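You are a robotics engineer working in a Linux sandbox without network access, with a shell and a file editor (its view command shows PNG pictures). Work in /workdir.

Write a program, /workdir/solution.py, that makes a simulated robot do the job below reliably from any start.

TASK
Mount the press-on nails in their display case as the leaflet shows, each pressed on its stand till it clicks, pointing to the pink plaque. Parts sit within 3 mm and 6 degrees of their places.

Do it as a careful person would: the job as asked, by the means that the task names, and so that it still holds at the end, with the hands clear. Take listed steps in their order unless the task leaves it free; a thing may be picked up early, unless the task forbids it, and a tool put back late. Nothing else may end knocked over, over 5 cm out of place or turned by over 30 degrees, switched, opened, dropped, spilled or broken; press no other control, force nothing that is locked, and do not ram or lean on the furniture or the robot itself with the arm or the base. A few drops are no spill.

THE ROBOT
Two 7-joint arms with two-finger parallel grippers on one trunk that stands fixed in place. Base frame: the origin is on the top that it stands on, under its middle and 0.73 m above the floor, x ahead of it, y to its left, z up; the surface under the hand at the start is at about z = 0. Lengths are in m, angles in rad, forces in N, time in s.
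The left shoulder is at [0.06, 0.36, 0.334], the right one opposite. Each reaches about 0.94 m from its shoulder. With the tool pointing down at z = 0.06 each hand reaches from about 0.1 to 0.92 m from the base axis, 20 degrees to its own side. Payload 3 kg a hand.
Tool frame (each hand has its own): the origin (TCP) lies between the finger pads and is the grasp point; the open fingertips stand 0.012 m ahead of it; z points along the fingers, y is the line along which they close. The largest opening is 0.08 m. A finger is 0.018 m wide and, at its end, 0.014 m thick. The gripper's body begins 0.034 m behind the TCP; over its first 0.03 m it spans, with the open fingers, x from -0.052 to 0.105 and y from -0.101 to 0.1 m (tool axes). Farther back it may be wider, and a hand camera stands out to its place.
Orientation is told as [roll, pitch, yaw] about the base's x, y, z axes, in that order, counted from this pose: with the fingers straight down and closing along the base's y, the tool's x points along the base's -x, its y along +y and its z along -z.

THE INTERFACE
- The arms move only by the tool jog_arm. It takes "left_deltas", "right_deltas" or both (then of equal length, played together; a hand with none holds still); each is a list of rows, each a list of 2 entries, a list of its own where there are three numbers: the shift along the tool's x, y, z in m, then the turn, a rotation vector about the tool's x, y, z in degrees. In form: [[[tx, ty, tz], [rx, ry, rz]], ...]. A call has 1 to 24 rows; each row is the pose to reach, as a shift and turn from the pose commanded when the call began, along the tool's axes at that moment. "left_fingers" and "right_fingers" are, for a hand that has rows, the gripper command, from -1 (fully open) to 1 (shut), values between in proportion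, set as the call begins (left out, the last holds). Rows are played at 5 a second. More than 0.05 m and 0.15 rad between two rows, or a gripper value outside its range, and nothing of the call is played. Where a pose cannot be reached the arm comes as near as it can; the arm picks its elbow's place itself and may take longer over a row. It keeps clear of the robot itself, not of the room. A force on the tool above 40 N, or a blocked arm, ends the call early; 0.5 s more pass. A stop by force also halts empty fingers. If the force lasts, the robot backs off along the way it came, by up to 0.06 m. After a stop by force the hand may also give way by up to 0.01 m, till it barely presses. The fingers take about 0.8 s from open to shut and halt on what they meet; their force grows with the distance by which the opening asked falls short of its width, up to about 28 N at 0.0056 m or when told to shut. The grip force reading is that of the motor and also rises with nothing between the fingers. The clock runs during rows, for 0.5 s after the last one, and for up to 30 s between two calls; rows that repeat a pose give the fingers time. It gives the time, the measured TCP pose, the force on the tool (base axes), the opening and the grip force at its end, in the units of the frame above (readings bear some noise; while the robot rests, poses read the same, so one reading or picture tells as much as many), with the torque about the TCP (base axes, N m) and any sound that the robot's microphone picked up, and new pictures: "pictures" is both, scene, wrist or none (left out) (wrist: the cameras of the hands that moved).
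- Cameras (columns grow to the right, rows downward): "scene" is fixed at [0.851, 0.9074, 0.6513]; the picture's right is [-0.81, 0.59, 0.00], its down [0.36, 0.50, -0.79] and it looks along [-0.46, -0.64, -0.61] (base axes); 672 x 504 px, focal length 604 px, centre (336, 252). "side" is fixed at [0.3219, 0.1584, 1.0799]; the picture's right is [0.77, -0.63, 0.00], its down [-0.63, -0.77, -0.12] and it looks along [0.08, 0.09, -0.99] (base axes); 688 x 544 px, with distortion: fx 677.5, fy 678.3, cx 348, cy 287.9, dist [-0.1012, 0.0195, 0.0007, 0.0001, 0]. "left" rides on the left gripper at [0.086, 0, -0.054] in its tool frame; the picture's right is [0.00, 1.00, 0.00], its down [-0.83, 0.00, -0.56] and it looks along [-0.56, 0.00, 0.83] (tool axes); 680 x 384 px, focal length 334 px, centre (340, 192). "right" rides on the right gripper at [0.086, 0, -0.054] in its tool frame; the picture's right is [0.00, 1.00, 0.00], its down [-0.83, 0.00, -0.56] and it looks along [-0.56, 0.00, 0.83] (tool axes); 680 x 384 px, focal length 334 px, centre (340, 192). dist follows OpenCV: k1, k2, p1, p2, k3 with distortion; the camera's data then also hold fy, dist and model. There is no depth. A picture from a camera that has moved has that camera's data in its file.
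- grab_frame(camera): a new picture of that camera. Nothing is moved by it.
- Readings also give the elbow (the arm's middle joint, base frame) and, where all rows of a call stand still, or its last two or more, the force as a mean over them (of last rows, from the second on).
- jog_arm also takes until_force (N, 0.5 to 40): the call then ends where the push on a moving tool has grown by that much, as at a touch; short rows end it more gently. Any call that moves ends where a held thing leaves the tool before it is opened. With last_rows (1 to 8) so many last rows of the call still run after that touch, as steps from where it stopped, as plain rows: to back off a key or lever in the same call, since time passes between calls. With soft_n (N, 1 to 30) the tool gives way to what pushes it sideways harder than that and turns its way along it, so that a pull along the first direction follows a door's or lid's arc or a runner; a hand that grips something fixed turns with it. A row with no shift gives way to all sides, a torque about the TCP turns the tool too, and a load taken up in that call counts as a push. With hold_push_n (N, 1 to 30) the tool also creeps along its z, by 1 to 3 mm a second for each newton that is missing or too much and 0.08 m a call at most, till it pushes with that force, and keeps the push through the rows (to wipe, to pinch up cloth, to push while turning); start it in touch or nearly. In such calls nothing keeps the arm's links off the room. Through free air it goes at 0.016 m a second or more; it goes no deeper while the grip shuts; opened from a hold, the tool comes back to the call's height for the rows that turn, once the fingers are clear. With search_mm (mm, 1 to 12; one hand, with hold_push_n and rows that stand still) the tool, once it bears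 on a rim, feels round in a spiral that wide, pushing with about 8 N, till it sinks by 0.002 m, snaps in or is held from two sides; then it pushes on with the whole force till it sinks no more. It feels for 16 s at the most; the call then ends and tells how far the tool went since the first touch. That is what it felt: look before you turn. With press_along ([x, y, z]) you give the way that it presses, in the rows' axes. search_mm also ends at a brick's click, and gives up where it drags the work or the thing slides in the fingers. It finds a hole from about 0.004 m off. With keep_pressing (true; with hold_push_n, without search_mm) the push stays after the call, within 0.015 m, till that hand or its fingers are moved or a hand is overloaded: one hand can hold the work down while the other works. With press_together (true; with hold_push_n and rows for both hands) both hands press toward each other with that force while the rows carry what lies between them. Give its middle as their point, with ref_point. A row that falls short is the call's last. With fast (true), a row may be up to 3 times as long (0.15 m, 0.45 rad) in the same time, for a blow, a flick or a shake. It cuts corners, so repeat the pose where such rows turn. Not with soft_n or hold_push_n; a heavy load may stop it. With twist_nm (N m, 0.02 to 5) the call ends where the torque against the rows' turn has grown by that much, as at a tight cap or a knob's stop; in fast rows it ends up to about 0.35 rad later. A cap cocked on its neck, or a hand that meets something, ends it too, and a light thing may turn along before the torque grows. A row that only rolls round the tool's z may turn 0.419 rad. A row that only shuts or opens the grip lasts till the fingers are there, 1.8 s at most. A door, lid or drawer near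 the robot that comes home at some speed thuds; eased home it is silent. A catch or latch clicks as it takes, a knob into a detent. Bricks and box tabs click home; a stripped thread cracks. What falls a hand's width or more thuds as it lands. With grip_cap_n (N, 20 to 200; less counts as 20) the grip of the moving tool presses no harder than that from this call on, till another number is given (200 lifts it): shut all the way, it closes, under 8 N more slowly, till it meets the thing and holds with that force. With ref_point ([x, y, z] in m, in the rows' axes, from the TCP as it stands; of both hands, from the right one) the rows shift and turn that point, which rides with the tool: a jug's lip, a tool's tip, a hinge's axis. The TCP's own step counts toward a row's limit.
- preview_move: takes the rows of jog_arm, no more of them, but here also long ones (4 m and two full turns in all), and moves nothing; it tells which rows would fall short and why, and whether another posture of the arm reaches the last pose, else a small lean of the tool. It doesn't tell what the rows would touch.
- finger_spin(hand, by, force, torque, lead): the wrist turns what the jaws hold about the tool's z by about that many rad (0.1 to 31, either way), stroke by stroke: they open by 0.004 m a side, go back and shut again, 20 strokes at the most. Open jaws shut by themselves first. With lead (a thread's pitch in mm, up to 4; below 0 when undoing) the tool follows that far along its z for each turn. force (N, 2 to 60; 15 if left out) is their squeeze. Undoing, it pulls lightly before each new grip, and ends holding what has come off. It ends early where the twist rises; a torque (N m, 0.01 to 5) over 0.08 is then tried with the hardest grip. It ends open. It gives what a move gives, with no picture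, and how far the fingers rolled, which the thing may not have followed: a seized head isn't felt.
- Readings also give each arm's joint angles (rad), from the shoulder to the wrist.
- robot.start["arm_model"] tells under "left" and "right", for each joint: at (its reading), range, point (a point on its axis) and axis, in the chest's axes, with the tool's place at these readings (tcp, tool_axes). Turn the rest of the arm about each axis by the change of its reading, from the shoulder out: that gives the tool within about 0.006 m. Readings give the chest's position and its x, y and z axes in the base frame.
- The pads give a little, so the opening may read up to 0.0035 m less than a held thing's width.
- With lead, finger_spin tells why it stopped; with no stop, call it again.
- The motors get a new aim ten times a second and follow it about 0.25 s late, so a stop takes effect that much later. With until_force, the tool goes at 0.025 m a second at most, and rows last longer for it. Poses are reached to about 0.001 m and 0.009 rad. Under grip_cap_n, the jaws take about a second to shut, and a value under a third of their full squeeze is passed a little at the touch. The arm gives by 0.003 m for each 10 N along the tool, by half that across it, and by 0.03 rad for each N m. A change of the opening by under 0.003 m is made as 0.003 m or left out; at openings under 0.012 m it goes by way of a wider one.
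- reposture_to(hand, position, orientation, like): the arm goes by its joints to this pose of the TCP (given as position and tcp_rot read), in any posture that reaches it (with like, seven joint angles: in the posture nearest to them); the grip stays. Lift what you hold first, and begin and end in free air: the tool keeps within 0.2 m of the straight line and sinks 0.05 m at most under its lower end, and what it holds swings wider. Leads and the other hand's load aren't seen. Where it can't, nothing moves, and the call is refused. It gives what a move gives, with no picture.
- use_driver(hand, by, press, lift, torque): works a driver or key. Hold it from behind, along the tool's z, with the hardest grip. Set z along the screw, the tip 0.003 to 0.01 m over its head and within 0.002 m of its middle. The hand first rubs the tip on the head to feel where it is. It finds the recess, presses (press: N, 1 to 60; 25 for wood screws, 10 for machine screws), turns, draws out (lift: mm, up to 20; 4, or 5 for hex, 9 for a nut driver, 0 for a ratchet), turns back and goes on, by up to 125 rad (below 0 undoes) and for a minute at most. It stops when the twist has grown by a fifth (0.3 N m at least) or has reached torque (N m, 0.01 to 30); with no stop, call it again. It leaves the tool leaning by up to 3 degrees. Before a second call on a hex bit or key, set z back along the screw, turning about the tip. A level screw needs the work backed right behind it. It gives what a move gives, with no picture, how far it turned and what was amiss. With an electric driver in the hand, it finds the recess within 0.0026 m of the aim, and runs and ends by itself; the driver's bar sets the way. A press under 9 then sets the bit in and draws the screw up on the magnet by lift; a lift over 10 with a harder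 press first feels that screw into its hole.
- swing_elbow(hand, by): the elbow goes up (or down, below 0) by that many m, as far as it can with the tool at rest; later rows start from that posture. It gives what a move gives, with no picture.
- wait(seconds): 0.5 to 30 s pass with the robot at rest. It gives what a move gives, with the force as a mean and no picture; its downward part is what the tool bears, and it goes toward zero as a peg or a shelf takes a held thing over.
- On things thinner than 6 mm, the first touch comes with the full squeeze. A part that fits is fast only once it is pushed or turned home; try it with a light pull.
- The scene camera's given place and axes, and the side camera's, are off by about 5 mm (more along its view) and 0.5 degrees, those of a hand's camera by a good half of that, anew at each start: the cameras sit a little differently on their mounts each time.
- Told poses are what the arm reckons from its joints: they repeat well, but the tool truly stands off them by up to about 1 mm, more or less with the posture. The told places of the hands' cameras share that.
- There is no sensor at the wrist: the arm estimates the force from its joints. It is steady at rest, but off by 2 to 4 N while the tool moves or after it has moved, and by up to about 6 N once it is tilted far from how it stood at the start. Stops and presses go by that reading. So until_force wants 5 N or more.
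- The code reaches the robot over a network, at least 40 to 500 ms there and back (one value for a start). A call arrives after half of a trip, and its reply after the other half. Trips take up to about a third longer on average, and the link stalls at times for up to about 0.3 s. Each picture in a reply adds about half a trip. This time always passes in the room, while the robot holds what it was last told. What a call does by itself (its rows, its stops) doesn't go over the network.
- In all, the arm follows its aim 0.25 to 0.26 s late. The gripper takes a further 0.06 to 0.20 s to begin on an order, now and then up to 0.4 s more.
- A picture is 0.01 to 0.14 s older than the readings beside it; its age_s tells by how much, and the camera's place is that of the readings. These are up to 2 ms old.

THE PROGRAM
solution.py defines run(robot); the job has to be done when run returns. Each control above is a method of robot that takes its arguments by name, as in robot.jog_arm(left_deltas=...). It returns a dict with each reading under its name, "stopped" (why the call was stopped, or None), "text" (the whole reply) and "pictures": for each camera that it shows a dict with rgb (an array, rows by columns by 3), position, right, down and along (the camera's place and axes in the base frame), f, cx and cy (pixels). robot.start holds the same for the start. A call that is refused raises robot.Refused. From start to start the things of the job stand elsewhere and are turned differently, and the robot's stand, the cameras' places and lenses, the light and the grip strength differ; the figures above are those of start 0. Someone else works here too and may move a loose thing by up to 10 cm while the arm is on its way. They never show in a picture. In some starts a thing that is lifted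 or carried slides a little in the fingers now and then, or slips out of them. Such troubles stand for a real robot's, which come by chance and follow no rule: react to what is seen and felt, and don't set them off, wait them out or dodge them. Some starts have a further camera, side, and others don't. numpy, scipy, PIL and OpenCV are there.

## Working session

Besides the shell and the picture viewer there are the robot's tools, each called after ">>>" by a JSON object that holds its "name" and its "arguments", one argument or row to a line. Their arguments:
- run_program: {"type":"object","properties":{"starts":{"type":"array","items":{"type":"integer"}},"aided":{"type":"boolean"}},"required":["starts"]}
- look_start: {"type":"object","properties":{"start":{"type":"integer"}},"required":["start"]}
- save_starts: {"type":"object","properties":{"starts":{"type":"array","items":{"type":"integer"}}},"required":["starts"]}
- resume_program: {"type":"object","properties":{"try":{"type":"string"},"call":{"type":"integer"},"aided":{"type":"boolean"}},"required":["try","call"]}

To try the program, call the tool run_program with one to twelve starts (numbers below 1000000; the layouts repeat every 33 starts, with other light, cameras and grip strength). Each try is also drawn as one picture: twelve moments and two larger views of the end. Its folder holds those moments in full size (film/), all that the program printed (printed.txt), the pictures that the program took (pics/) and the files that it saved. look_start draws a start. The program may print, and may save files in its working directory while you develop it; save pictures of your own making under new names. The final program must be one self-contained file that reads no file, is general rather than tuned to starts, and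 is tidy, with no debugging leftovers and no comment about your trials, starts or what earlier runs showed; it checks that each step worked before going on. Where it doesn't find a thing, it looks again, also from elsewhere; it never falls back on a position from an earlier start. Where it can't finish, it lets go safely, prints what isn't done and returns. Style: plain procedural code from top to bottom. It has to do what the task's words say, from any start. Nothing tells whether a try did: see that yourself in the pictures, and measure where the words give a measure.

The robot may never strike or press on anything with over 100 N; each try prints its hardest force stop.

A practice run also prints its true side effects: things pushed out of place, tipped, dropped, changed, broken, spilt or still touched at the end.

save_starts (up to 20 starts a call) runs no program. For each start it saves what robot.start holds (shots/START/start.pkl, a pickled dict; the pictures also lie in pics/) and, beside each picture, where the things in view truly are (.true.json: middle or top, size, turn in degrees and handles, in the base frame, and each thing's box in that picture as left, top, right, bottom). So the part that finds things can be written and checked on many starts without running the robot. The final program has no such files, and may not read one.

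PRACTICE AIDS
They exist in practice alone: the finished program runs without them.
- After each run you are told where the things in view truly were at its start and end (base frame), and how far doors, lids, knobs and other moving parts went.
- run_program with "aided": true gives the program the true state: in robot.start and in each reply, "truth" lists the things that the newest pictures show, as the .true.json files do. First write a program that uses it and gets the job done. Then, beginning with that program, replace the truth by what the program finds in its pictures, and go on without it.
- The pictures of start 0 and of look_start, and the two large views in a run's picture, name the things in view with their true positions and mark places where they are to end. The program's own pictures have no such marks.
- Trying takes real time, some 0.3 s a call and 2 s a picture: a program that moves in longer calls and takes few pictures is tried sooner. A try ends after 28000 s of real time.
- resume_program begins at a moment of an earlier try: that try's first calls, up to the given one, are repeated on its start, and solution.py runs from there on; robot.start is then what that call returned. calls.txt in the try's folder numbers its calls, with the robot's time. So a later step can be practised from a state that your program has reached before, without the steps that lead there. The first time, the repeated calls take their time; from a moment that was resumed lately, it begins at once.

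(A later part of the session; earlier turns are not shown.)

```bash
cd /workdir; cat src/b_things.py src/d_move.py
```

```text
# ---------------------------------------------------------------- the things

NAILS = ("red", "blue", "white", "purple", "green")  # as in the leaflet, from the left behind the plaque
STANDS = tuple(f"stand {number}" for number in range(5))
TABLE_EDGE, WALL = -0.29, 0.56
PITCH = 0.038
PLINTH = 0.014
ON_RIB = 0.0302
ON_STAND = 0.058
END_OPENING, END_GRIP = 0.042, 0.0256  # the openings to ask before and for a grip on a nail's ends
LYING = at(z=0.0107, pitch=1.8)  # a stand on its side
TOPPLED = [at(0, 0.034, 0.027, roll=math.pi / 2), at(z=0.068, roll=math.pi)]  # the cover on its side and on its top


def box(length, width, bottom, top, y=0.0):
    """Points along the long edges of a box."""
    return np.array([[x, y + side * width / 2, z] for x in np.linspace(-length / 2, length / 2, 9)
                     for side in (-1, 1) for z in (bottom, top)])


def rings(*profile, x=0.0):
    """Points on circles round an upright axis, each given by radius and height."""
    return np.array([[x + radius * math.cos(angle), radius * math.sin(angle), z] for radius, z in profile
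                     for angle in np.arange(0, 2 * math.pi, math.pi / 12)])


def part(tint, points, wall=0.0):
    """A convex piece of a shape. A flat one tops a wall this high, or is the mouth of a hole if below 0."""
    return tint, points, wall


def shell(tint, width, stations=slice(None)):
    """The two halves of a nail, which arches over its x and points along its -y."""
    outline = ((0.0148, 0.42), (0.0125, 0.75), (0.009, 0.95), (0.003, 1), (-0.003, 0.94), (-0.0075, 0.77),
               (-0.011, 0.56), (-0.015, 0.17))
    half = np.array([[out * width / 2, y, top - 0.0064 * out ** 1.6 - 4.8 * y ** 2]
                     for y, share in outline[stations] for out in np.linspace(0, share, 4) for top in (0.003, 0.0039)])
    return [part(tint, half), part(tint, half * (-1, 1, 1))]


def finger_pads(width):
    corners = ((0.0091, -0.0054), (0.0089, 0.0092), (0.0057, 0.012))
    pad = np.array([[way * x, width / 2 + y, z] for x, z in corners
                    for way, back in ((1, 0.0093), (-1, 0.0081)) for y in (0.0002, back)])
    return [part("dark", pad), part("dark", pad * (1, -1, 1))]


# Each shape lists its parts from the bottom up.
SHAPES = {
    "leaflet": [part("pale", box(0.42, 0.193, 0, 0)),
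                part("pale", np.vstack([box(0.42, 0.193, 0, 0), box(0.42, 0.04, 0.265, 0.265, 0.0765)]))],
    "base": [part("dark", box(0.2255, 0.0695, PLINTH, PLINTH), PLINTH),
             part("plaque", box(0.101, 0.007, PLINTH, PLINTH, -0.0307), PLINTH),
             part("white", box(0.2032, 0.0472, 0.021, 0.021), 0.007)]
    + [part("dark", rings((0.0112, 0.021), x=index * PITCH), -0.007) for index in range(-2, 3)],
    "rack": [part("wood", box(0.124, 0.16, 0.01, 0.01), 0.003)],
    "cover": [part("cover", box(0.21, 0.054, 0, 0.068))],
    "stand": [part("gold", rings((0.011, 0.0011), (0.011, 0.0075))),
              part("gold", rings((0.006, 0.0075), (0.006, 0.0295), (0.0025, 0.033))),
              part("gold", rings((0.0024, 0.033), (0.0024, 0.043))),
              part("white", rings((0.0026, 0.043), (0.0026, 0.0444), (0.0012, 0.047)))],
    "red": shell("red", 0.0177),
    "blue": shell("blue", 0.0149),
    "white": shell("snow", 0.0161),
    "purple": shell("purple", 0.0149, slice(6)) + shell("snow", 0.0149, slice(5, None)),
    "green": shell("green", 0.0137)}
RIB = box(0.0054, 0.0315, -0.02, 0.002)
RIB_ROOM = box(0.009, 0.035, -0.02, 0.002)
RIBS = [at(x, side * y, ON_RIB) for side in (1, -1)  # where a rib may stand on the rack, whichever way round that is
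        for x, y in ((-0.04, 0.05), (0, 0.05), (0.04, 0.05), (-0.022, 0.04), (0.022, 0.04))]
COVER_RIM = ([part("rim", box(0.2102, 0.003, 0, 0.0027, side * 0.0257)) for side in (1, -1)]
             + [part("rim", box(0.003, 0.0544, 0, 0.0027) + (side * 0.1036, 0, 0)) for side in (1, -1)])


def shape_of(name):
    return SHAPES[name.split()[0]]


def points_of(name):
    return np.vstack([points for _, points, _ in shape_of(name)])


def is_upright(pose):
    return pose[2, 2] > 0.9


def is_on_side(pose):
    return abs(pose[2, 1]) > 0.9


def grounded(name, pose):
    """A thing in the posture that it has in this pose, at the origin and touching the table."""
    return pose_from((0, 0, -(points_of(name) @ pose[2, :3]).min()), pose[:3, :3])


def seat(index):
    """Where a stand belongs, in the base's axes."""
    return at((index - 2) * PITCH, 0, PLINTH)


MAST_FOOT = rings((0.042, 0), (0.042, 0.09))
MAST_PLATE = box(0.184, 0.052, 0.09, 0.104) - (0.018, 0, 0)


def room_point(along, inward, height=0.0):
    """A point given along the wall and toward it."""
    return along * state["along"] + inward * state["inward"] + (0, 0, height)


def bounds(points, yaw=0.0, lean=0.0):
    """Six planes that bound some points and all below them; the one in front may lean back."""
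    normals = np.array([[1, 0, 0], [-1, 0, 0], [0, 1, 0], [0, -1, 0], [0, 0, 1], [0, -math.cos(lean), math.sin(lean)]])
    normals = normals @ turn(2, yaw).T
    return np.c_[normals, (points @ normals.T).max(0)]


def free_ribs():
    """The ribs that the nails have left, in the rack's axes."""
    known = {**state["last seen"], **state["things"]}
    return [rib for nail, rib in state["ribs"].items() if not is_on_rib(known[nail])]


def solids(things):
    """Everything that an arm has to keep clear of; the first two are the mast's, whose plate overhangs the table."""
    wall = pose_from(room_point(0.3, WALL), np.c_[state["along"], state["inward"], (0, 0, 1)])
    blocks = [box(3, 1, 0, 2, 0.5), box(3, 0.22, 0, 0.13)]
    if "leaflet" not in things:
        blocks += [box(0.8, 0.55, 0, 0.27) + (0.15, 0, 0), box(3, 3, 0, 0.085)]
    shelf = np.array([[*-state["inward"], 0.13 - WALL]] * 3 + [[0, 0, -1, -0.71]] * 3)
    found = [bounds(MAST_FOOT), bounds(MAST_PLATE), shelf]
    found += [bounds(placed(wall, block), yaw_of(wall)) for block in blocks]
    for name, pose in things.items():
        points, yaw = points_of(name), yaw_of(pose)
        if name in STANDS and is_upright(pose):
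            points, yaw = points[np.linalg.norm(points[:, :2], axis=1) < 0.007], yaw_of(things.get("base", pose))
        if name == "base":
            found.append(bounds(placed(pose, points[points[:, 2] > PLINTH]), yaw))
            points = points[points[:, 2] <= PLINTH]
        if name == "rack":
            found += [bounds(placed(pose @ rib, RIB_ROOM), yaw) for rib in state["ribs"].values()]
        found.append(bounds(placed(pose, points), yaw, 0.52 if name == "leaflet" else 0.0))
    return np.array(found)


def without(things, *names):
    return {name: pose for name, pose in things.items() if name not in names}


def distance_to(planes, points):
    """How far each point is from the nearest of these solids."""
    sides = planes.swapaxes(0, 1)
    over = sides[..., :3] @ points.reshape(-1, 3).T - sides[..., 3:]
    return over.max(0).min(0).reshape(points.shape[:-1])


def floor_under(point, planes):
    """The height of what lies below a point."""
    heights = np.arange(0, point[2], 0.0005)
    return heights[distance_to(planes[2:], np.outer(heights, (0, 0, 1)) + point * (1, 1, 0)) <= 0].max(initial=0)


def place_of(name):
    """Where a nail or the cover belongs, in the base's axes."""
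    return at(z=PLINTH) if name == "cover" else seat(NAILS.index(name)) @ at(0, -0.0018, ON_STAND - PLINTH)


# ---------------------------------------------------------------- moving

def act(control, **arguments):
    """Call a control and keep track of the readings and of what is in the hand."""
    reply = getattr(state["robot"], control)(**arguments)
    state["reading"].update(reply)
    if "snap" in str(reply.get("heard")):
        state["clicked"].update(name for name in NAILS if name in state["placed"] or is_held(name))
    held = state["held"]
    if held:
        state["things"][held["name"]] = tool_of(held["hand"]) @ inverse(held["hold"])
        width = width_of(held["hand"])
        if width < held["asked"] + 0.0005 or "left the tool" in (reply.get("stopped") or ""):
            state["held"] = None
            state["aim"][held["hand"]] = tool_of(held["hand"])
            forget(held["name"])
            raise Trouble(f"the {held['name']} slipped out of the fingers")
        if abs(width - held["width"]) > 0.0015:
            held["tries"] = 0
    return reply


def is_held(name):
    return bool(state["held"]) and state["held"]["name"] == name


def forget(name):
    """A thing is no longer where it was; if it lay on the rack, that may have been moved with it."""
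    things = state["things"]
    if name in things:
        pose = state["last seen"][name] = things.pop(name)
        if "rack" in things and apart(pose, things["rack"]) < 0.11 and pose[2, 3] < 0.024:
            forget("rack")
    state["placed"].pop(name, None)
    state["inspected"] = False


def bumped():
    """Something was in the way, so the cover, the one tall thing that is loose, may have been moved."""
    if not is_held("cover") and "cover" not in state["placed"]:
        forget("cover")


def carried_balls(hand):
    """Balls that fill the fingers and what they hold, in the tool's axes."""
    balls, held = finger_balls(width_of(hand)), state["held"]
    if not held or held["hand"] != hand:
        return balls
    low, high = points_of(held["name"]).min(0), points_of(held["name"]).max(0)
    middles = (low + high) / 2 + np.outer(np.linspace(-0.4, 0.4, 5), (high[0] - low[0], 0, 0))
    radius = math.hypot(*(high - low)[1:]) / 2
    return np.vstack([balls, np.insert(placed(inverse(held["hold"]), middles), 3, radius, 1)])


def route(hand, goal):
    """Postures that lead to the goal clear of everything, by straight joint moves."""
    start, rng, held = joints_of(hand), state["rng"], state["held"]
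    planes, carried = solids(without(state["things"], held and held["name"])), carried_balls(hand)

    def spare(joints):
        tips, axes = link_frames(hand, joints)[6]
        load = tips[:, None] + carried[:, :3] @ axes.swapaxes(1, 2)
        room = np.min([room_gap(hand, joints, planes), (distance_to(planes, load) - carried[:, 3]).min(1),
                       gaps(load, carried[:, 3], TRUNK_BALLS[:, :3], TRUNK_BALLS[:, 3]) + 0.01], 0)
        return np.minimum(own_gap(hand, joints, joints_of(OTHER[hand])) - 0.02, room - 0.025)

    ends = np.array([start, goal])
    tight = np.minimum(spare(ends), 0) - 0.002
    edge = min(TABLE_EDGE + 0.08, *link_frames(hand, ends)[6][0] @ state["inward"]) - 0.01 if held else -9

    def is_clear(a, b):
        joints = np.linspace(a, b, int(np.abs(b - a).max() / 0.04) + 2)
        needed = np.minimum((tight + 0.04 * np.abs(joints[:, None] - ends).max(-1)).min(1), 0)
        tips = link_frames(hand, joints)[6][0]
        astray = np.linalg.norm(tips - np.linspace(tips[0], tips[-1], len(tips)), axis=1).max()
        return (astray < 0.17 and tips[:, 2].min() > tips[[0, -1], 2].min() - 0.035
                and (tips @ state["inward"]).min() > edge and (spare(joints) >= needed).all())

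    if is_clear(start, goal):
        return [goal]
    for spread in (0.15, 0.3, 0.6, 1.0):
        via = start + rng.uniform(-0.2, 1.2, (1500, 1)).clip(0, 1) * (goal - start) + rng.normal(0, spread, (1500, 7))
        via[::2, [2, 4]] *= 0.3
        via[::2, 5] = math.pi - via[::2, 1] - via[::2, 3]
        via = via[((via > LOW + 0.05) & (via < HIGH - 0.05)).all(1)]
        nodes = np.vstack([ends, via[(spare(via) > 0.005) & (link_frames(hand, via)[6][0][:, 2] > 0.11)][:90]])
        tips, axes = link_frames(hand, nodes)[6]
        cost = np.linalg.norm(nodes[:, None] - nodes, axis=-1) + 2 + axes[:, 2, 2] + 3 * tips[:, 2]
        checked = set()
        for _ in range(400):
            before = dijkstra(cost, indices=0, return_predecessors=True)[1]
            if before[1] < 0:
                break
            chain = [1]
            while chain[0]:
                chain.insert(0, before[chain[0]])
            for a, b in zip(chain, chain[1:]):
                if (a, b) not in checked and not is_clear(nodes[a], nodes[b]):
                    cost[a, b] = cost[b, a] = 0
                    break
                checked.add((a, b))
            else:
                return list(nodes[chain[1:]])
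    state["failed"].append((hand, pose_from(*link_frames(hand, goal)[6])))
    raise Trouble(f"there is no clear way for the {hand} arm")


def travel(hand, goal):
    """Take the arm through free air into a posture, once the other arm is folded away."""
    other = OTHER[hand]
    if np.abs(joints_of(other) - rest_posture(other)).max() > 0.3:
        follow_route(other, rest_posture(other))
    follow_route(hand, goal)


def follow_route(hand, goal):
    """A leg that the robot refuses is gone in halves."""
    legs = route(hand, goal)
    while legs:
        tool = pose_from(*link_frames(hand, legs[0])[6])
        try:
            reply = act("reposture_to", hand=hand, position=tool[:3, 3].tolist(), like=legs[0].tolist(),
                        orientation=Rotation.from_matrix((tool @ DOWNWARD)[:3, :3]).as_euler("xyz").tolist())
        except state["robot"].Refused:
            if np.abs(legs[0] - joints_of(hand)).max() > 0.4 and len(legs) < 12:
                legs.insert(0, (legs[0] + joints_of(hand)) / 2)
            else:
                move(hand, tool)
                legs.pop(0)
            continue
        state["aim"][hand] = tool_of(hand) if reply["stopped"] else tool
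        if reply["stopped"]:
            bumped()
            raise Trouble(f"the {hand} arm was stopped on its way: {reply['stopped']}")
        legs.pop(0)


def jog(hand, *poses, step=0.02, opening=None, **options):
    """Lead the tool straight through some poses and let it come to rest, or stop where the options say."""
    aim = state["aim"][hand]
    rows = []
    for start, end in zip((aim,) + poses, poses):
        change = between(start, end)
        count = int(max(np.linalg.norm(change[:3]) / step, np.linalg.norm(change[3:]) / 0.1)) + 1
        rows += [between(aim, start @ nudge(change * (row + 1) / count)) for row in range(count)]
    rows = [[row[:3].tolist(), np.degrees(row[3:]).tolist()] for row in rows + rows[-1:]]
    if opening is not None:
        options[hand + "_fingers"] = float(np.clip(1 - opening / 0.04, -1, 1))
    reply = act("jog_arm", **{hand + "_deltas": rows}, **options)
    state["aim"][hand] = tool_of(hand) if reply["stopped"] or "out of reach" in reply["text"] else poses[-1]
    return reply


def move(hand, *poses, **options):
    """Jog through free air, and make sure of getting there."""
    reply = jog(hand, *poses, **options)
    if difference(tool_of(hand), poses[-1]) > 0.004:
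        state["failed"].append((hand, poses[-1]))
        if reply["stopped"]:
            bumped()
        raise Trouble(f"the {hand} hand fell short: {reply['stopped'] or 'out of reach'}")


def touch_down(hand, depth, force=6):
    """Sink slowly till the tool meets something, by this depth at most; tells whether it did."""
    goal = at(z=-depth) @ state["aim"][hand]
    reply = jog(hand, goal, step=max(0.0015, depth / 22), until_force=force)
    if "out of reach" in reply["text"] and not reply["stopped"] and difference(tool_of(hand), goal) > 0.007:
        state["failed"].append((hand, goal))
        raise Trouble(f"the {hand} hand can't get low enough")
    return bool(reply["stopped"])


def set_fingers(hand, opening):
    jog(hand, state["aim"][hand], opening=opening)


def rise(hand, height):
    """Go straight up till the tool is at least this high."""
    if tool_of(hand)[2, 3] < height - 0.005:
        jog(hand, at(z=height - state["aim"][hand][2, 3]) @ state["aim"][hand])


def home_in(hand, pose, along, across):
    """The joints stick, so go up and come down till the tool is this close to a pose, along the pads and across."""
    for _ in range(6):
        off = between(tool_of(hand), pose)
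        if abs(off[1]) < across and math.hypot(off[0], off[2] / 2) < along:
            return
        aim = state["aim"][hand] @ nudge(0.8 * off)
        move(hand, at(z=0.006) @ aim, aim, step=0.003)
```

```bash
cd /workdir; sed -n 1,330p src/g_job.py
```

```text
# ---------------------------------------------------------------- handling things

def close_on(plan):
    """Shut the fingers and give the opening asked; on a nail no further than needed, lest they ride up on it."""
    name, hand = plan["name"], plan["hand"]
    least = END_GRIP if by_ends(name, plan["hold"]) else width_across(name) - 0.007 if name in NAILS else 0
    stepwise = name in NAILS and plan["manner"] is rough_holds
    for asked in [*np.arange(width_of(hand) - 0.011, least + 0.003, -0.0035)] * stepwise + [least]:
        set_fingers(hand, asked)
        if width_of(hand) > asked + 0.0012:
            break
    return asked


def sight(plan, views):
    """Where a thing is that is about to be gripped; of a nail's poses that are gripped alike, the planned one."""
    name, pose = plan["name"], confirm(plan["name"], views)
    if name in NAILS and (plan["manner"] is rough_holds or not is_upright(pose)):
        same = rivals(name, pose) if plan["manner"] is rough_holds else turned(pose, 2)
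        note(name, min(same, key=lambda rival: difference(rival, plan["pose"])))
    return state["things"][name]


def straddle(hand, tool):
    """Feel the way down on both sides of a cover that sits askew on the base, and push it to the middle."""
    set_fingers(hand, 0.08)
    for aside in (0, 0.017, -0.017):
        move(hand, at(z=0.006) @ state["aim"][hand], at(z=0.038) @ tool @ at(y=aside))
        if not touch_down(hand, 0.031, 5):
            move(hand, at(z=0.007) @ tool, tool, step=0.002, until_force=12)
            return
    forget("cover")
    raise Trouble("the fingers don't get round the cover")


def grip(plan):
    """Close the fingers on a thing as planned; tells whether it lay where the plan has it."""
    name, hand, hold, things = plan["name"], plan["hand"], plan["hold"], state["things"]
    log("plan", name, hand, "cost %.1f" % plan["cost"], "lean %.2f" % math.asin((plan["pose"] @ hold)[2, 0]))
    things[name] = plan["pose"]
    state["fumbles"][name] += 1
    learn_camera(hand)
    travel(hand, plan["joints"])
    set_fingers(hand, plan["opening"])
    views = [look(hand)]
    tool = sight(plan, views) @ hold
    if difference(tool, plan["pose"] @ hold) > 0.015:
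        return False
    move(hand, at(z=0.06) @ tool, at(z=0.035 if name in (*STANDS, "cover") else 0.02) @ tool, until_force=12)
    pose = sight(plan, views + [look(hand)])
    if difference(pose @ hold, tool) > 0.008:
        return False
    tool = pose @ hold
    if name in NAILS and not is_perched(pose) and is_upright(pose) != by_ends(name, hold):
        move(hand, at(z=0.008) @ tool, step=0.005, until_force=12)
        if not touch_down(hand, 0.018):
            raise Trouble(f"there is nothing under the {name}")
    elif name == "cover" and is_covered():
        straddle(hand, tool)
    else:
        move(hand, at(z=0.015) @ tool, tool, step=0.005, until_force=12)
        if name in NAILS:
            home_in(hand, tool, 0.0008, 0.00025 if is_perched(pose) else 0.001)
    log("before grip", between(tool_of(hand), tool))
    plan["asked"] = close_on(plan)
    expected = 0.03 if by_ends(name, hold) else 0.068 if name == "cover" and is_on_side(pose) else width_across(name)
    log("after grip", between(tool_of(hand), tool), width_of(hand), "asked", plan["asked"], plan["manner"].__name__)
    misfit = plan["manner"] is holds and not -0.0045 < width_of(hand) - expected < 0.002
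    if misfit or width_of(hand) < plan["asked"] + 0.0012:
        set_fingers(hand, plan["opening"])
        forget(name)
        raise Trouble(f"the fingers didn't get the {name}")
    state["fumbles"][name] = 0
    return True


def pick(plan, tries=0):
    """Take a thing up, for so many tries at its place in the base; tells whether it is in the hand."""
    name, hand, things = plan["name"], plan["hand"], state["things"]
    if not grip(plan):
        return False
    hold = inverse(things[name]) @ tool_of(hand)
    hold = hold @ at(y=inverse(hold)[1, 3])
    state["held"] = {"hand": hand, "name": name, "opening": plan["opening"], "hold": hold, "as taken": hold,
                     "rest": things[name], "tries": tries, "asked": plan["asked"], "width": width_of(hand)}
    aim = state["aim"][hand]
    move(hand, at(z=0.012) @ aim, step=0.004)
    jog(hand, HOVER @ aim)
    return True


def carry(goals):
    """Bring the held thing above the handiest of some goals, and give that goal."""
    held = state["held"]
    planes = obstacles(held["name"], goals[0], state["things"])
    _, joints, goal = cheapest(held["hand"], goals, held["hold"], planes, held["opening"] - 0.002)
    log("carry cost %.1f" % _)
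    if joints is None:
        held["tries"] = 0
        raise Trouble(f"the place for the {held['name']} is out of reach")
    travel(held["hand"], joints)
    return goal


def let_go(hand):
    state["held"] = None
    set_fingers(hand, min(width_of(hand) + 0.008, 0.08))
    move(hand, at(z=0.02) @ state["aim"][hand], step=0.005)
    jog(hand, at(z=0.07) @ state["aim"][hand])


def table_goals(name, posture, turns=12):
    """Poses in which a thing can be left on the table in some posture, clear of the other things."""
    planes = solids(without(state["things"], name))
    goals = [goal for spot in free_spots(name, 0.14 if name == "cover" else 0.07)
             for goal in turned(spot @ grounded(name, posture), turns)]
    gaps = [clearance(placed(goal, points_of(name)) * (1, 1, 0) + (0, 0, 0.005), planes) for goal in goals]
    return [goal for goal, gap in zip(goals, gaps) if gap >= min(0.02, max(gaps) - 0.003)]


def lower(goals):
    """Bring the held thing down onto the table at the handiest of some goals, and give that goal."""
    held, goal = state["held"], carry(goals)
    move(held["hand"], at(z=0.05) @ goal @ held["hold"], until_force=12)
    if not touch_down(held["hand"], 0.028):
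        touch_down(held["hand"], 0.03)
    return goal


def set_down(goals=None):
    """Leave the held thing on the table, as it was taken if no goals are given, and look at it anew."""
    held = state["held"]
    state["things"][held["name"]] = lower(goals or table_goals(held["name"], held["rest"]))
    state["held"] = None
    forget(held["name"])
    let_go(held["hand"])


def hand_over():
    """Pass the held nail to the other hand, which takes it from its top side."""
    held = state["held"]
    hand, other, name = held["hand"], OTHER[held["hand"]], held["name"]
    giving, waiting, ends = plan_meeting(hand, name, held["hold"])
    set_fingers(other, END_OPENING)
    travel(hand, giving)
    follow_route(other, waiting)
    check_hold(look(hand))
    tool = state["things"][name] @ ends
    try:
        move(other, tool @ at(z=-0.03), tool, step=0.01, until_force=12)
        set_fingers(other, END_GRIP)
        log("hand over", between(tool_of(other), tool), width_of(other))
        if not END_GRIP + 0.0007 < width_of(other) < 0.03:
            raise Trouble(f"the {other} hand didn't get the {name} nail")
        state["held"] = dict(held, hand=other, hold=ends, opening=END_OPENING, rest=np.eye(4),
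                             asked=END_GRIP, width=width_of(other))
    finally:
        empty = OTHER[state["held"]["hand"]] if state["held"] else other
        set_fingers(empty, width_of(empty) + 0.012)
        jog(empty, state["aim"][empty] @ at(z=-0.09))


def drag(plan):
    """Move a lying thing along with the fingertips, set on it or behind it; the cover is rolled onto its rim."""
    name, hand = plan["name"], plan["hand"]
    log("plan", plan["manner"].__name__, name, hand, "cost %.1f" % plan["cost"], "lean %.2f" % math.asin((plan["pose"] @ plan["hold"])[2, 0]))
    learn_camera(hand)
    travel(hand, plan["joints"])
    set_fingers(hand, 0.05)
    off = (confirm(name, [look(hand)]) - plan["pose"])[:2, 3]
    if plan["manner"] is shoves and np.linalg.norm(off) > 0.005:
        return
    tool = at(*off * (plan["manner"] is not shoves)) @ plan["pose"] @ plan["hold"]
    shift = plan["goal"] @ inverse(plan["pose"])
    forget(name)
    set_fingers(hand, plan["opening"])
    move(hand, at(z=0.05) @ tool, at(z=0.008) @ tool, until_force=12)
    if plan["manner"] is shoves:
        move(hand, tool, step=0.002, until_force=6)
        jog(hand, shift @ tool, step=0.004, until_force=6)
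    elif plan["manner"] is rolls:
        touch_down(hand, 0.014, 5)
        path = roll_path(plan["pose"], math.atan2(shift[1, 3], shift[0, 3]))
        jog(hand, *(step @ state["aim"][hand] for step in path), step=0.007, until_force=30)
    elif touch_down(hand, 0.014, 5) and tool_of(hand)[2, 3] < tool[2, 3] + 0.003:
        jog(hand, shift @ state["aim"][hand], step=0.004, hold_push_n=6, press_along=(-tool[2, :3]).tolist())
    state["last seen"][name] = at(*(tool_of(hand) - tool)[:2, 3]) @ plan["pose"]
    jog(hand, at(z=0.02) @ state["aim"][hand], step=0.005)


def sweep_out(name, plan):
    """Set the cover down by a lying thing that no hand can reach, and sweep the thing out with it."""
    hand = plan["hand"]
    if not pick(plan):
        return
    lower([plan["goal"]])
    log("plan sweep", name, "cost %.1f" % plan["cost"], state["things"][name][:2, 3], plan["pull"][:2, 3], between(plan["goal"], state["things"][name])[:2], "cover z", state["things"]["cover"][2, 3])
    state["things"][name], eased = plan["pull"] @ state["things"][name], at(z=0.001) @ state["aim"][hand]
    jog(hand, eased, plan["pull"] @ eased, step=0.007, until_force=16)
    jog(hand, at(z=0.05) @ state["aim"][hand], step=0.005)
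    rise(hand, 0.16)
    set_down()
    forget(name)


def fetch(name):
    """Get a thing out of a tight spot; one that has fallen is dragged, gripped anyhow, pushed or swept, by turns."""
    things, state["fumbles"][name] = state["things"], 0
    manners = [rough_holds, shoves] if has_fallen(name) else [holds]
    if name in STANDS and is_upright(things[name]):
        del manners[1:]
    elif name in NAILS and things[name][2, 3] < 0.008:
        manners.insert(0, rubs)
    if has_fallen(name) and things[name][2, 3] < 0.012 and state["fetches"][name]:
        manners.append(sweeps)
    state["fetches"][name] += 1
    for manner in np.roll(manners, 1 - state["fetches"][name]):
        goals = ways_out(name) if manner is rubs else table_goals(name, things[name])
        plan = plan_sweep(name) if manner is sweeps else plan_transfer(name, goals, things, manner=manner)
        if manner is not sweeps and plan["cost"] > 12 and make_way(name, goals, plan["cost"], manner):
            return
        if plan["cost"] < np.inf:
            state["failed"].append((plan["hand"], HOVER @ plan["pose"] @ plan["hold"]))
            if manner in (rubs, shoves):
                drag(plan)
            elif manner is sweeps:
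                sweep_out(name, plan)
            elif pick(plan):
                set_down()
            return
    doubt(name)
    raise Trouble(f"the {name} is out of reach")


def take(plan, goals, tries):
    """Pick a thing up as planned or, if that is awkward, do what makes it easier; tells whether it is in the hand."""
    if plan["cost"] > (5 if tries else 9) and make_way(plan["name"], goals, plan["cost"]):
        return False
    if plan["cost"] == np.inf:
        fetch(plan["name"])
        return False
    return pick(plan, tries)


def set_upright(name):
    """Turn a fallen nail over between the hands, or raise a fallen stand so far that it tips onto its foot."""
    goals = table_goals(name, at(pitch=0.42) if name in STANDS else state["things"][name])
    if not take(plan_transfer(name, goals, state["things"]), goals, 0):
        return
    if name in NAILS:
        hand_over()
    set_down(goals if name in STANDS else None)


def right_cover():
    """Roll the toppled cover toward its rim, once it lies where that can be done."""
    here = [state["things"]["cover"]]
    plan = plan_transfer("cover", here, state["things"], manner=rolls)
    if plan["cost"] > 7 and make_way("cover", here, plan["cost"], rolls):
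        return
    if plan["cost"] == np.inf:
        doubt("cover")
        raise Trouble("there is no room to right the cover")
    drag(plan)


def slide(plan):
    """Slide the base or the rack over the table."""
    name, hand = plan["name"], plan["hand"]
    if not grip(plan):
        return
    change, before, start = plan["goal"] @ inverse(state["things"][name]), tool_of(hand), state["aim"][hand]
    end = pose_from((*(change @ start)[:2, 3], start[2, 3]), turn(2, yaw_of(change)) @ start[:3, :3])
    jog(hand, end, step=max(0.007, apart(start, end) / 22), until_force=15)
    state["things"].update(moved_to(name, tool_of(hand) @ inverse(before) @ state["things"][name]))
    let_go(hand)


def make_way(name, goals, cost, manner=holds):
    """Move the cover, the rack or the thing itself, if that makes its way to the goals easier; tells whether it did."""
    things, best, limit, changes = state["things"], None, min(cost, 30), []
    if name in NAILS and is_on_rib(things[name]) and free_ribs():
        changes.append(("rack", small_shifts("rack")))
    if name != "cover" and plan_transfer(name, goals, without(things, "cover"), limit - 1, manner)["cost"] < limit:
        changes.append(("cover", table_goals("cover", things["cover"])))
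    if manner in (holds, rolls):
        changes.append((name, table_goals(name, things[name], 1 if len(alike(name, things[name])) > 2 else 6)))
    for mover, poses in changes:
        handling, weight = 3 if mover in NAILS else 1, 1 if mover == name else 1 / 3
        for pose in poses:
            after = plan_transfer(name, goals, moved_to(mover, pose), limit - handling, manner)["cost"] + handling
            if after < limit:
                plan = plan_transfer(mover, alike(mover, pose), things, (limit - after) / weight)
                if plan["cost"] < np.inf:
                    best, limit = plan, after + weight * plan["cost"]
    log("make way", name, "%.1f -> %.1f" % (cost, limit), best and best["name"])
    if best and best["name"] == "rack":
        slide(best)
    elif best and pick(best):
        set_down(alike(best["name"], best["goal"]))
    return best is not None


def arrange_base():
    """Slide the empty base a little if that makes its holes much easier to reach; further only if it has to be."""
    def toil(base, limit):
        things = {**without(state["things"], "cover", *STANDS), "base": base}
        things.update({name: base @ seat(index) for index, name in enumerate(STANDS)})
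        total = 0
        for name in ("red", "green", "blue", "purple", "white"):
            goal = base @ place_of(name)
            planes = obstacles(name, goal, things)
            place_only = min(extra + reach(hand, goal @ hold, planes, opening - 0.002)[0]
                             for extra, hold, opening in holds(name, goal, planes) for hand in SIDE)
            total += min(plan_transfer(name, [goal], things, 7)["cost"], 7 + min(place_only, 20))
            total += min(plan_transfer(name, [goal], {**things, name: goal}, 10, touches)["cost"], 10)
            if total > limit:
                break
        return total

    things = state["things"]
    best, limit = None, toil(things["base"], np.inf) - 5
    log("base awkwardness %.1f" % (limit + 5))
    for distance, bearable in ((0.04, 12), (0.09, 65)):
        for pose in small_shifts("base", distance) if limit > bearable else []:
            after = toil(pose, limit)
            if after < limit:
                plan = plan_transfer("base", [pose], things, 3 * (limit - after))
```

```bash
cd /workdir; sed -n 331,610p src/g_job.py; cat dev/rv.py
```

```text
                if plan["cost"] < np.inf:
                    best, limit = plan, after + plan["cost"] / 3
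    log("base then %.1f" % limit, best is not None)
    if best:
        slide(best)
    state["base arranged"] = not best or difference(things["base"], best["goal"]) < 0.01


# ---------------------------------------------------------------- the job

def line_up(name, place):
    """Bring the held part just above its place; gives the place and the tool's pose for it."""
    held, things = state["held"], state["things"]
    hand = held["hand"]
    goal = carry(alike(name, things["base"] @ place))
    place, planned = inverse(things["base"]) @ goal, goal @ held["hold"]
    views = [look(hand)]
    check_hold(views[0])
    tool = confirm("base", views) @ place @ held["hold"]
    if difference(tool, planned) > 0.02:
        raise Trouble("the base or the hold isn't as planned")
    move(hand, at(z=0.07) @ tool, at(z=0.058 if name == "cover" else 0.025) @ tool, until_force=12)
    views.append(look(hand))
    check_hold(views[1])
    tool = confirm("base", views) @ place @ held["hold"]
    if name == "cover":
        move(hand, at(z=0.055) @ tool, at(z=0.016) @ tool, step=0.005, until_force=8)
    move(hand, at(z=0.017) @ tool, at(z=0.0105) @ tool, step=0.004, until_force=8)
    home_in(hand, at(z=0.0105) @ tool, 0.0004, 0.0004)
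    return place, tool


def sink_in(hand, tool):
    """Lower the held part till it rests in its place; where it lands on an edge, try a little aside."""
    name, above = state["held"]["name"], state["aim"][hand]
    shifts = sorted(itertools.product(range(-4, 5), (-1, 0, 1)), key=lambda shift: math.hypot(0.6 * shift[0], shift[1]))
    for shift in shifts[:19 if name == "cover" else 11 if name in STANDS or name in state["clicked"] else 1]:
        if any(shift):
            aside = at(*turn(2, yaw_of(tool)) @ (*shift, 0) * 0.001) @ above
            move(hand, above, at(z=0.003) @ aside, aside, step=0.003)
        if not touch_down(hand, 0.0145, 5) and name in NAILS and tool_of(hand)[2, 3] < tool[2, 3] - 0.0025:
            forget(stand_in(NAILS.index(name)))
            raise Trouble(f"there is no stand under the {name} nail")
        log("lowered", shift, between(tool_of(hand), tool))
        if tool_of(hand)[2, 3] < tool[2, 3] + 0.0032:
            return
    state["held"]["tries"] -= 1
    raise Trouble(f"the {name} doesn't go in")


def settle_cover(hand):
    """One end of the cover may still ride on the lining, so ease it along both ways and let it sink each time."""
    middle, lengthwise = at(z=0.001) @ state["aim"][hand], state["things"]["base"][:3, 0]
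    state["held"] = None
    for shift in (0.0045, -0.0045):
        set_fingers(hand, width_across("cover") + 0.006)
        set_fingers(hand, 0)
        jog(hand, at(z=0.001) @ state["aim"][hand], at(*shift * lengthwise) @ middle, step=0.002, until_force=15)
        jog(hand, tool_of(hand))


def feel_height(plan):
    """How much higher than planned the fingertips meet something; a first stop may be a false one."""
    hand, tool = plan["hand"], plan["pose"] @ plan["hold"]
    travel(hand, plan["joints"])
    set_fingers(hand, plan["opening"])
    jog(hand, at(z=0.013) @ tool, until_force=8)
    for _ in range(2):
        touched = touch_down(hand, state["aim"][hand][2, 3] - tool[2, 3] + 0.007, 5)
        height = tool_of(hand)[2, 3] - tool[2, 3]
        log("felt", "%.1f" % (1000 * height), touched, hand, "cost %.1f" % plan["cost"])
        if height < 0.004:
            break
    jog(hand, at(z=0.01) @ state["aim"][hand], HOVER @ tool)
    return height if touched else min(height, 0)


def check_cover():
    """Touch the cover over the two outer nails: where its rim rides on the lining, it stands too high."""
    things = without(state["things"], "cover")
    for name in (NAILS[0], NAILS[-1]):
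        things[name] = at(z=0.02) @ things[name]
        plan = plan_transfer(name, [things[name]], things, 30, touches)
        height = feel_height(plan) if plan["cost"] < np.inf else 0
        if height < -0.0045:
            forget("cover")
            raise Trouble("the cover isn't on the base")
        if height > 0.004:
            del state["placed"]["cover"]
            raise Trouble("the cover rides on the lining")


def install(name, place):
    """Put the held part in its place."""
    hand = state["held"]["hand"]
    place, tool = line_up(name, place)
    sink_in(hand, tool)
    state["placed"][name] = place
    if name == "cover" and tool_of(hand)[2, 3] - tool[2, 3] > 0.001 - abs(state["held"]["hold"][0, 3]) / 30:
        settle_cover(hand)
    let_go(hand)
    if name == "cover":
        check_cover()
    else:
        review(hand, name)


def review(hand, name):
    """Look at the base and at the part that was just set in it."""
    note("base", state["things"]["base"])
    views = [look(hand)]
    confirm("base", views)
    check_placed(name, views)


def press_on(name):
    """Press a nail onto its stand with the shut fingertips, harder and harder, till it clicks."""
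    things = state["things"]
    plan = plan_transfer(name, [things[name]], things, manner=touches)
    if plan["cost"] > 12 and make_way(name, [things[name]], plan["cost"], touches):
        return
    if plan["cost"] == np.inf:
        raise Trouble(f"the {name} nail is out of reach")
    hand = plan["hand"]
    log("press plan", name, hand, "cost %.1f" % plan["cost"], "lean %.2f" % math.asin(plan["hold"][2, 0]), "yaw %.0f" % math.degrees(yaw_of(plan["hold"])))
    learn_camera(hand)
    travel(hand, plan["joints"])
    set_fingers(hand, plan["opening"])
    tool = confirm("base", [look(hand)]) @ place_of(name) @ plan["hold"]
    move(hand, at(z=0.05) @ tool, at(z=0.01) @ tool, until_force=8)
    home_in(hand, at(z=0.01) @ tool, 0.0006, 0.0008)
    touch_down(hand, 0.014, 5)
    touching = aim = state["aim"][hand]
    while name not in state["clicked"] and aim[2, 3] > touching[2, 3] - 0.025:
        aim = at(*0.8 * (touching - tool_of(hand))[:2, 3], -0.0022) @ aim
        reply = jog(hand, aim)
        log("press", between(tool_of(hand), tool), state["reading"][hand + "_wrist_force"], name in state["clicked"])
        gave_way = (tool_of(hand) @ inverse(plan["hold"]))[2, 3] < ON_STAND - 0.004
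        if gave_way or reply["stopped"] or reply[hand + "_wrist_force"][2] >= 31:
            break
    jog(hand, touching, at(z=0.01) @ touching, step=0.004)
    jog(hand, HOVER @ touching)
    set_fingers(hand, 0.03)
    review(hand, name)
    if name not in state["clicked"]:
        del state["placed"][name]
        raise Trouble(f"the {name} nail didn't click")
    state["inspected"] &= name != NAILS[-1]


def straighten(name):
    """Turn a nail that sits crooked on its stand, without lifting it."""
    plan = plan_transfer(name, [state["things"]["base"] @ place_of(name)], state["things"])
    state["turns"][name] += 1
    log("straighten", name, "%.1f" % plan["cost"])
    if plan["cost"] < np.inf:
        slide(plan)
    state["placed"][name], state["inspected"] = place_of(name), False


def steps_left():
    """The leaflet's steps that aren't done: what each is called, the parts that would do, and their place."""
    loose = [name for name in STANDS if name not in state["placed"]]
    mounted = state["clicked"] & set(state["placed"])
    steps = [(f"stand in hole {index + 1}", loose, seat(index)) for index in range(5) if stand_in(index) is None]
    steps += [(f"{name} nail", [name], place_of(name)) for name in NAILS if name not in mounted]
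    return steps if "cover" in state["placed"] else steps + [("cover", ["cover"], place_of("cover"))]


def work_on(names, place):
    """Do the next thing that brings one of these parts to a place in the base."""
    things, held = state["things"], state["held"]
    goals = alike(names[0], things["base"] @ place)
    if held:
        if held["name"] in names and held["tries"] > 0:
            install(held["name"], place)
        else:
            set_down()
        return
    if names[0] in state["placed"]:
        press_on(names[0])
        return
    if not is_upright(things["cover"]) and ("cover" in names or state["setbacks"] < 2):
        right_cover()
        return
    shift, twist = np.linalg.norm(between(goals[0], things[names[0]]).reshape(2, 3), axis=1)
    if names[0] in NAILS and shift < 0.004 and twist < 0.6 and state["turns"][names[0]] < 4:
        straighten(names[0])
        return
    fallen = [name for name in names if not is_upright(things[name]) or has_fallen(name) and state["fumbles"][name] > 2]
    names = [name for name in names if name not in fallen]
    if fallen and (not names or state["setbacks"] < 5 or things[fallen[0]][2, 3] > 0.023):
        (fetch if state["fumbles"][fallen[0]] > 2 else set_upright)(fallen[0])
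        return
    plan = {"cost": np.inf, "name": names[0]}
    for name in sorted(names, key=lambda name: apart(things[name], goals[0])):
        plan = min(plan, plan_transfer(name, goals, things, plan["cost"] - 0.5), key=lambda option: option["cost"])
    take(plan, goals, 3)


def back_off():
    """Bring the hands up into free air."""
    for hand in SIDE:
        rise(hand, 0.16 if is_held("cover") else 0.12)


def begin(robot):
    """The hands start over the work, so the wall is on the side away from them."""
    side = 1 if robot.start["left_position"][1] + robot.start["right_position"][1] > 0 else -1
    state.update({"robot": robot, "reading": dict(robot.start), "near": "left" if side > 0 else "right",
                  "along": np.array([1, side, 0]) / math.sqrt(2), "inward": np.array([1, -side, 0]) / math.sqrt(2),
                  "things": {}, "last seen": {}, "home": {}, "placed": {}, "held": None, "clicked": set(),
                  "ribs": {}, "base arranged": False, "inspected": True, "rng": np.random.default_rng(0),
                  "mistaken": [], "failed": [], "setbacks": 0,
                  **{kind: collections.Counter() for kind in ("fumbles", "fetches", "turns", "askew")},
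                  "mount": {hand: CAMERA for hand in SIDE}, "calibrated": set(),
                  "table tint": {hand: np.float32([0.22, 0.03, 4.8]) for hand in SIDE}})
    state["aim"] = {hand: tool_of(hand) for hand in SIDE}


def finish():
    """Leave the hands empty and clear of everything."""
    try:
        back_off()
        if state["held"]:
            set_down()
    except (Trouble, state["robot"].Refused) as trouble:
        print(trouble)
    if state["held"]:
        hand = state["held"]["hand"]
        state["held"] = None
        for _ in range(int(tool_of(hand)[2, 3] / 0.03) + 1):
            if jog(hand, at(z=-0.03) @ state["aim"][hand], step=0.002, until_force=6)["stopped"]:
                break
        set_fingers(hand, min(width_of(hand) + 0.008, 0.08))
    for hand in SIDE:
        rise(hand, 0.2)


def run(robot):
    begin(robot)
    for hand in SIDE:
        rise(hand, 0.34)
    effort = {}
    while steps_left():
        step, names, place = steps_left()[0]
        if step not in effort:
            state["setbacks"] = 0
        effort[step] = effort.get(step, 0) + 1
        if effort[step] > 70 or is_covered() and state["fetches"]["cover"] > 5:
            break
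        try:
            back_off()
            find_missing()
            if not state["base arranged"]:
                arrange_base()
            elif is_covered() and not state["held"]:
                fetch("cover")
            elif state["placed"] and not state["inspected"] and not state["held"]:
                inspect_base()
            else:
                work_on(names, place)
        except (Trouble, robot.Refused) as trouble:
            print(f"{step}: {trouble}")
            log("TROUBLE", step, trouble)
            state["setbacks"] += 1
            if state["held"]:
                state["held"]["tries"] -= 1
            effort[step] += 16 if str(trouble).startswith("can't find") else 1
    finish()
    if steps_left():
        print("Not done: " + ", ".join(step for step, _, _ in steps_left()))
# replay of logged views
from off import *
import os
def log(*a,**k): pass
class Run:
    def __init__(s,name):
        s.d='/workdir/runs/'+name; s.recs=pickle.load(open(s.d+'/views.pkl','rb'))
        s.files=sorted((f for f in glob.glob(s.d+'/pics/*.png') if '/000_' not in f),key=lambda f:int(f.split('/')[-1].split('_')[0])); s.log=open(s.d+'/log.txt').read().split('\n')
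        s.after={}; k=None
        for l in s.log:
            m=re.match(r'\d+ picture (\d+)',l)
            if m: k=int(m[1])-1; s.after[k]=[]
            elif l.startswith('#') and k is not None: s.after[k].append(l[2:])
    def load(s,k):
        r=s.recs[k]; setup([r]); state.update(pickle.loads(pickle.dumps({x:r[x] for x in ('things','placed','held','mount','table tint','reading')}))); state['last seen']=dict(r.get('last seen',{}))
        x=next(x for x in s.recs if all(n in x['things'] for n in NAILS+('rack',))); state['ribs']={n:v for n,v in ribs_from(x['things']).items() if n in r['things'] or n in state['last seen']}
        return r
    def view(s,k):
        r=s.load(k); v=make_view(load_pic(s.files[k]),r['hand']); v['hand']=r['hand']; v['truth']=r['truth']; return v
    def where(s,pat): return [k for k,a in s.after.items() if any(re.search(pat,l) for l in a)]
def runs(pat): return [Run(os.path.basename(d)) for d in sorted(glob.glob('/workdir/runs/'+pat)) if os.path.exists(d+'/views.pkl')]
def short(t): return TRUE.get(t['name']) or (t['name'].split()[0] if 'tip' in t['name'] else 'stand' if t['name']=='nail stand' else t['name'])
def truth_of(v,name,pose):
    c=pose[:3,3] if name in NAILS else placed(pose,(points_of(name).min(0)+points_of(name).max(0))/2)
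    ts=[t for t in v['truth'] or [] if short(t)==name.split()[0]]
    if not ts: return None,None
    t=min(ts,key=lambda t:np.linalg.norm(c-t['centre'])); return t,1000*(c-t['centre'])
def in_tool(v,e):
    t=v['tool']; x=t[:2,0]/np.linalg.norm(t[:2,0]); return np.array([e[:2]@x,e[:2]@t[:2,1],e[2]])
```

```bash
cd /workdir; cat src/a_arm.py; cp -r src old/src_ctx19
```

```text
"""Mounts the press-on nails in their display case: five stands, five nails, then the cover."""
import collections
import itertools
import math

import cv2
import numpy as np
from scipy.sparse.csgraph import dijkstra
from scipy.spatial.transform import Rotation

state = {}


class Trouble(Exception):
    """A step didn't go as it should."""


# ---------------------------------------------------------------- poses, as 4 x 4 matrices

def turn(axis, angle):
    """Rotation matrices about a coordinate axis."""
    cos, sin = np.cos(angle), np.sin(angle)
    i, j = (axis + 1) % 3, (axis + 2) % 3
    matrix = np.zeros(np.shape(angle) + (3, 3))
    matrix[..., axis, axis] = 1
    matrix[..., i, i] = matrix[..., j, j] = cos
    matrix[..., j, i] = sin
    matrix[..., i, j] = -sin
    return matrix


def pose_from(place, axes):
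    pose = np.eye(4)
    pose[:3, :3], pose[:3, 3] = axes, place
    return pose


def at(x=0.0, y=0.0, z=0.0, yaw=0.0, pitch=0.0, roll=0.0):
    return pose_from((x, y, z), turn(2, yaw) @ turn(1, pitch) @ turn(0, roll))


def nudge(change):
    """The pose for a shift and a rotation vector."""
    return pose_from(change[:3], Rotation.from_rotvec(change[3:]).as_matrix())


def between(start, end):
    """The shift and rotation vector from one pose to another, in the axes of the first."""
    change = inverse(start) @ end
    return np.r_[change[:3, 3], Rotation.from_matrix(change[:3, :3]).as_rotvec()]


def inverse(pose):
    return pose_from(-pose[:3, 3] @ pose[:3, :3], pose[:3, :3].T)


def placed(pose, points):
    return np.asarray(points) @ pose[:3, :3].T + pose[:3, 3]


def yaw_of(pose):
    return math.atan2(-pose[0, 1], pose[1, 1]) if abs(pose[2, 1]) < 0.99 else math.atan2(pose[1, 0], pose[0, 0])


def apart(first, second):
    """The distance between two poses, seen from above."""
    return np.linalg.norm(first[:2, 3] - second[:2, 3])


def difference(first, second):
    """How far one pose is from another; a turn counts as the shift of a point 0.05 m away."""
    return np.linalg.norm(between(first, second) * (1, 1, 1, 0.05, 0.05, 0.05))


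def turned(pose, count):
    """A pose at several turns about the upright line through it."""
    return [pose_from(pose[:3, 3], turn(2, 2 * math.pi * index / count) @ pose[:3, :3]) for index in range(count)]


def wrap(angle):
    return (angle + math.pi) % (2 * math.pi) - math.pi


# ---------------------------------------------------------------- the robot

SIDE = {"left": 1, "right": -1}
OTHER = {"left": "right", "right": "left"}
LOW = np.array([-2.862, -1.728, -2.862, 0.105, -2.862, -0.576, -3.648])
HIGH = np.array([2.862, 1.728, 2.862, 3.037, 2.862, 3.124, 2.077])
UPPER_ARM = np.array([0.0825, 0, 0.316])
FOREARM = np.array([-0.0825, 0, 0.384])
WRIST = np.array([-0.088, 0, 0.2072])
DOWNWARD = at(pitch=math.pi)
CAMERA = at(0.0864, 0, -0.0538, pitch=-0.597) @ at(yaw=math.pi / 2)

# Balls that fill an arm: link, place in the link's axes, radius.
ARM_BALLS = np.array(
    [[0, 0, 0.073, 0.014, 0.059], [0, 0, -0.06, 0, 0.055], [0, 0.01, 0, -0.08, 0.068], [1, 0, 0, 0.08, 0.065],
     [1, 0, 0, 0.16, 0.058], [2, -0.065, 0, -0.08, 0.058], [2, 0, 0.05, 0, 0.06], [2, 0, -0.05, 0, 0.06],
     [3, -0.05, 0, 0.06, 0.06], [3, -0.0825, 0, 0.12, 0.058], [3, -0.0825, 0, 0.18, 0.058],
     [4, 0, 0.06, -0.15, 0.04], [4, 0, 0.085, -0.08, 0.036], [4, 0, 0.08, 0.003, 0.047], [4, 0, 0, 0, 0.053],
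     [5, -0.045, 0, 0, 0.048], [5, -0.087, 0, -0.031, 0.044], [5, -0.087, 0, 0.02, 0.045],
     [6, 0, 0, -0.125, 0.046], [6, 0, 0.06, -0.125, 0.031], [6, -0.034, 0, -0.051, 0.02],
     [6, -0.034, 0, -0.075, 0.02], [6, 0.086, 0, -0.065, 0.024]]
    + [[6, 0, y, -0.072, 0.031] for y in np.linspace(-0.071, 0.071, 5)]
    + [[6, 0, y, -0.052, 0.018] for y in np.linspace(-0.083, 0.083, 7)])
# Balls that fill the arms' feet and the mast between them: place, radius, and how far off the robot keeps its arms.
TRUNK_BALLS = np.array(
    [[x, 0.36 * side, *rest] for side in (1, -1) for x, *rest in
     ((0.06, 0.03, 0.075, 0.108), (0.06, 0.085, 0.068, 0.108), (0.06, 0.14, 0.06, 0.107), (0.06, 0.2, 0.06, 0.082),
      (-0.02, 0.04, 0.09, 0.11))]
    + [[0.02 - 0.2 * z, 0, z, 0.015, 0.022] for z in np.arange(0.1, 1.1, 0.035)])
# Circles that cover the ground under the feet of the arms and the mast: place, radius.
FEET = np.array([[x, y * side, radius] for side in (1, -1)
                 for x, y, radius in ((0.06, 0.36, 0.075), (-0.02, 0.36, 0.09), (0.052, 0.295, 0.03))] + [[0, 0, 0.042]])


def shoulder(hand):
    return np.array([0.06, 0.36 * SIDE[hand], 0.334])


def link_frames(hand, joints):
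    """Origin and axes of the seven links; the last is the tool."""
    axes = [np.eye(3)]
    for i in range(7):
        angle = joints[..., i]
        axes.append(axes[-1] @ (turn(1, angle) if i % 2 else turn(2, -SIDE[hand] * angle)))
    root = shoulder(hand) + 0 * axes[1][..., 0]
    elbow = root + axes[3] @ UPPER_ARM
    wrist = elbow + axes[4] @ FOREARM
    return list(zip([root, root, elbow, elbow, wrist, wrist, wrist + axes[6] @ WRIST], axes[1:]))


def postures(hand, tool):
    """The joint angles that give this tool pose, for many angles of the last joint."""
    sign = -SIDE[hand]
    q7 = np.arange(LOW[6] + 0.03, HIGH[6], 0.05)
    sixth = tool[:3, :3] @ turn(2, -sign * q7)
    span = tool[:3, 3] - sixth @ WRIST - shoulder(hand)
    a, b = np.linalg.norm(UPPER_ARM), np.linalg.norm(FOREARM)
    bend = math.atan2(UPPER_ARM[0], UPPER_ARM[2]) - math.atan2(FOREARM[0], FOREARM[2])
    with np.errstate(invalid="ignore"):
        q4 = bend + np.arccos(((span ** 2).sum(1) - a * a - b * b) / (2 * a * b))
        span4 = turn(1, -q4) @ UPPER_ARM + FOREARM
        span6 = np.einsum("nij,ni->nj", sixth, span)
        twist = np.arcsin(-span6[:, 1] / span4[:, 0])
    found = []
    for q5 in (twist, math.pi - twist):
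        q6 = np.arctan2(span4[:, 0] * np.cos(q5), span4[:, 2]) - np.arctan2(span6[:, 0], span6[:, 2])
        third = sixth @ turn(1, -q6) @ turn(2, -q5) @ turn(1, -q4)
        for s in (1, -1):
            q1 = np.arctan2(s * third[:, 1, 2], s * third[:, 0, 2])
            q2 = s * np.arccos(np.clip(third[:, 2, 2], -1, 1))
            q3 = np.arctan2(s * third[:, 2, 1], -s * third[:, 2, 0])
            found.append(np.stack([sign * q1, q2, sign * q3, q4, sign * q5, q6, q7], 1))
    middle = (LOW + HIGH) / 2
    joints = middle + wrap(np.concatenate(found) - middle)
    return joints[((joints > LOW) & (joints < HIGH)).all(1)]


def lowered(hand, joints, depth):
    """The postures to which a jog straight down leads, as it turns the joints no more than it has to."""
    for _ in range(4):
        frames = link_frames(hand, joints)
        axes = np.stack([own[..., 1] if i % 2 else -SIDE[hand] * own[..., 2] for i, (_, own) in enumerate(frames)], 1)
        levers = frames[6][0][:, None] - np.stack([frames[i][0] for i in (0, 0, 0, 3, 4, 5, 6)], 1)
        motion = np.concatenate([np.cross(axes, levers), axes], -1)
        upward = (motion @ np.linalg.inv(motion.swapaxes(1, 2) @ motion + 1e-6 * np.eye(6)))[..., 2]
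        joints = joints - upward * depth / 4
    return joints


def arm_balls(hand, joints):
    """Where the arm's balls are; the left arm mirrors the right one up to the hand."""
    centres = []
    for link, (origin, axes) in enumerate(link_frames(hand, joints)):
        own = ARM_BALLS[ARM_BALLS[:, 0] == link, 1:4] * (1, 1 if link == 6 else -SIDE[hand], 1)
        centres.append(origin[..., None, :] + own @ axes.swapaxes(-1, -2))
    return np.concatenate(centres, -2)


def gaps(centres, radii, others, other_radii):
    """For each posture, the smallest gap between two sets of balls."""
    squares = ((centres ** 2).sum(-1)[..., None] + (others ** 2).sum(-1)[..., None, :]
               - 2 * centres @ others.swapaxes(-1, -2))
    return (np.sqrt(np.abs(squares)) - radii[:, None] - other_radii).min((-1, -2))


def own_gap(hand, joints, other_joints):
    """For each posture, how much nearer the robot would let the arm come to the rest of it."""
    centres, radii = arm_balls(hand, joints), ARM_BALLS[:, 4]
    others = np.vstack([TRUNK_BALLS[:, :3], arm_balls(OTHER[hand], other_joints)])
    return np.minimum(gaps(centres[:, 4:], radii[4:], others, np.r_[TRUNK_BALLS[:, 4], radii + 0.023]),
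                      gaps(centres[:, 13:], radii[13:], centres[:, :5], radii[:5] + 0.024))


def joints_of(hand):
    return np.array(state["reading"][hand + "_joint angles"])


def tool_of(hand):
    roll, pitch, yaw = state["reading"][hand + "_tcp_rot"]
    return at(*state["reading"][hand + "_position"], yaw, pitch, roll) @ DOWNWARD


def width_of(hand):
    return state["reading"][hand + "_width"]
```

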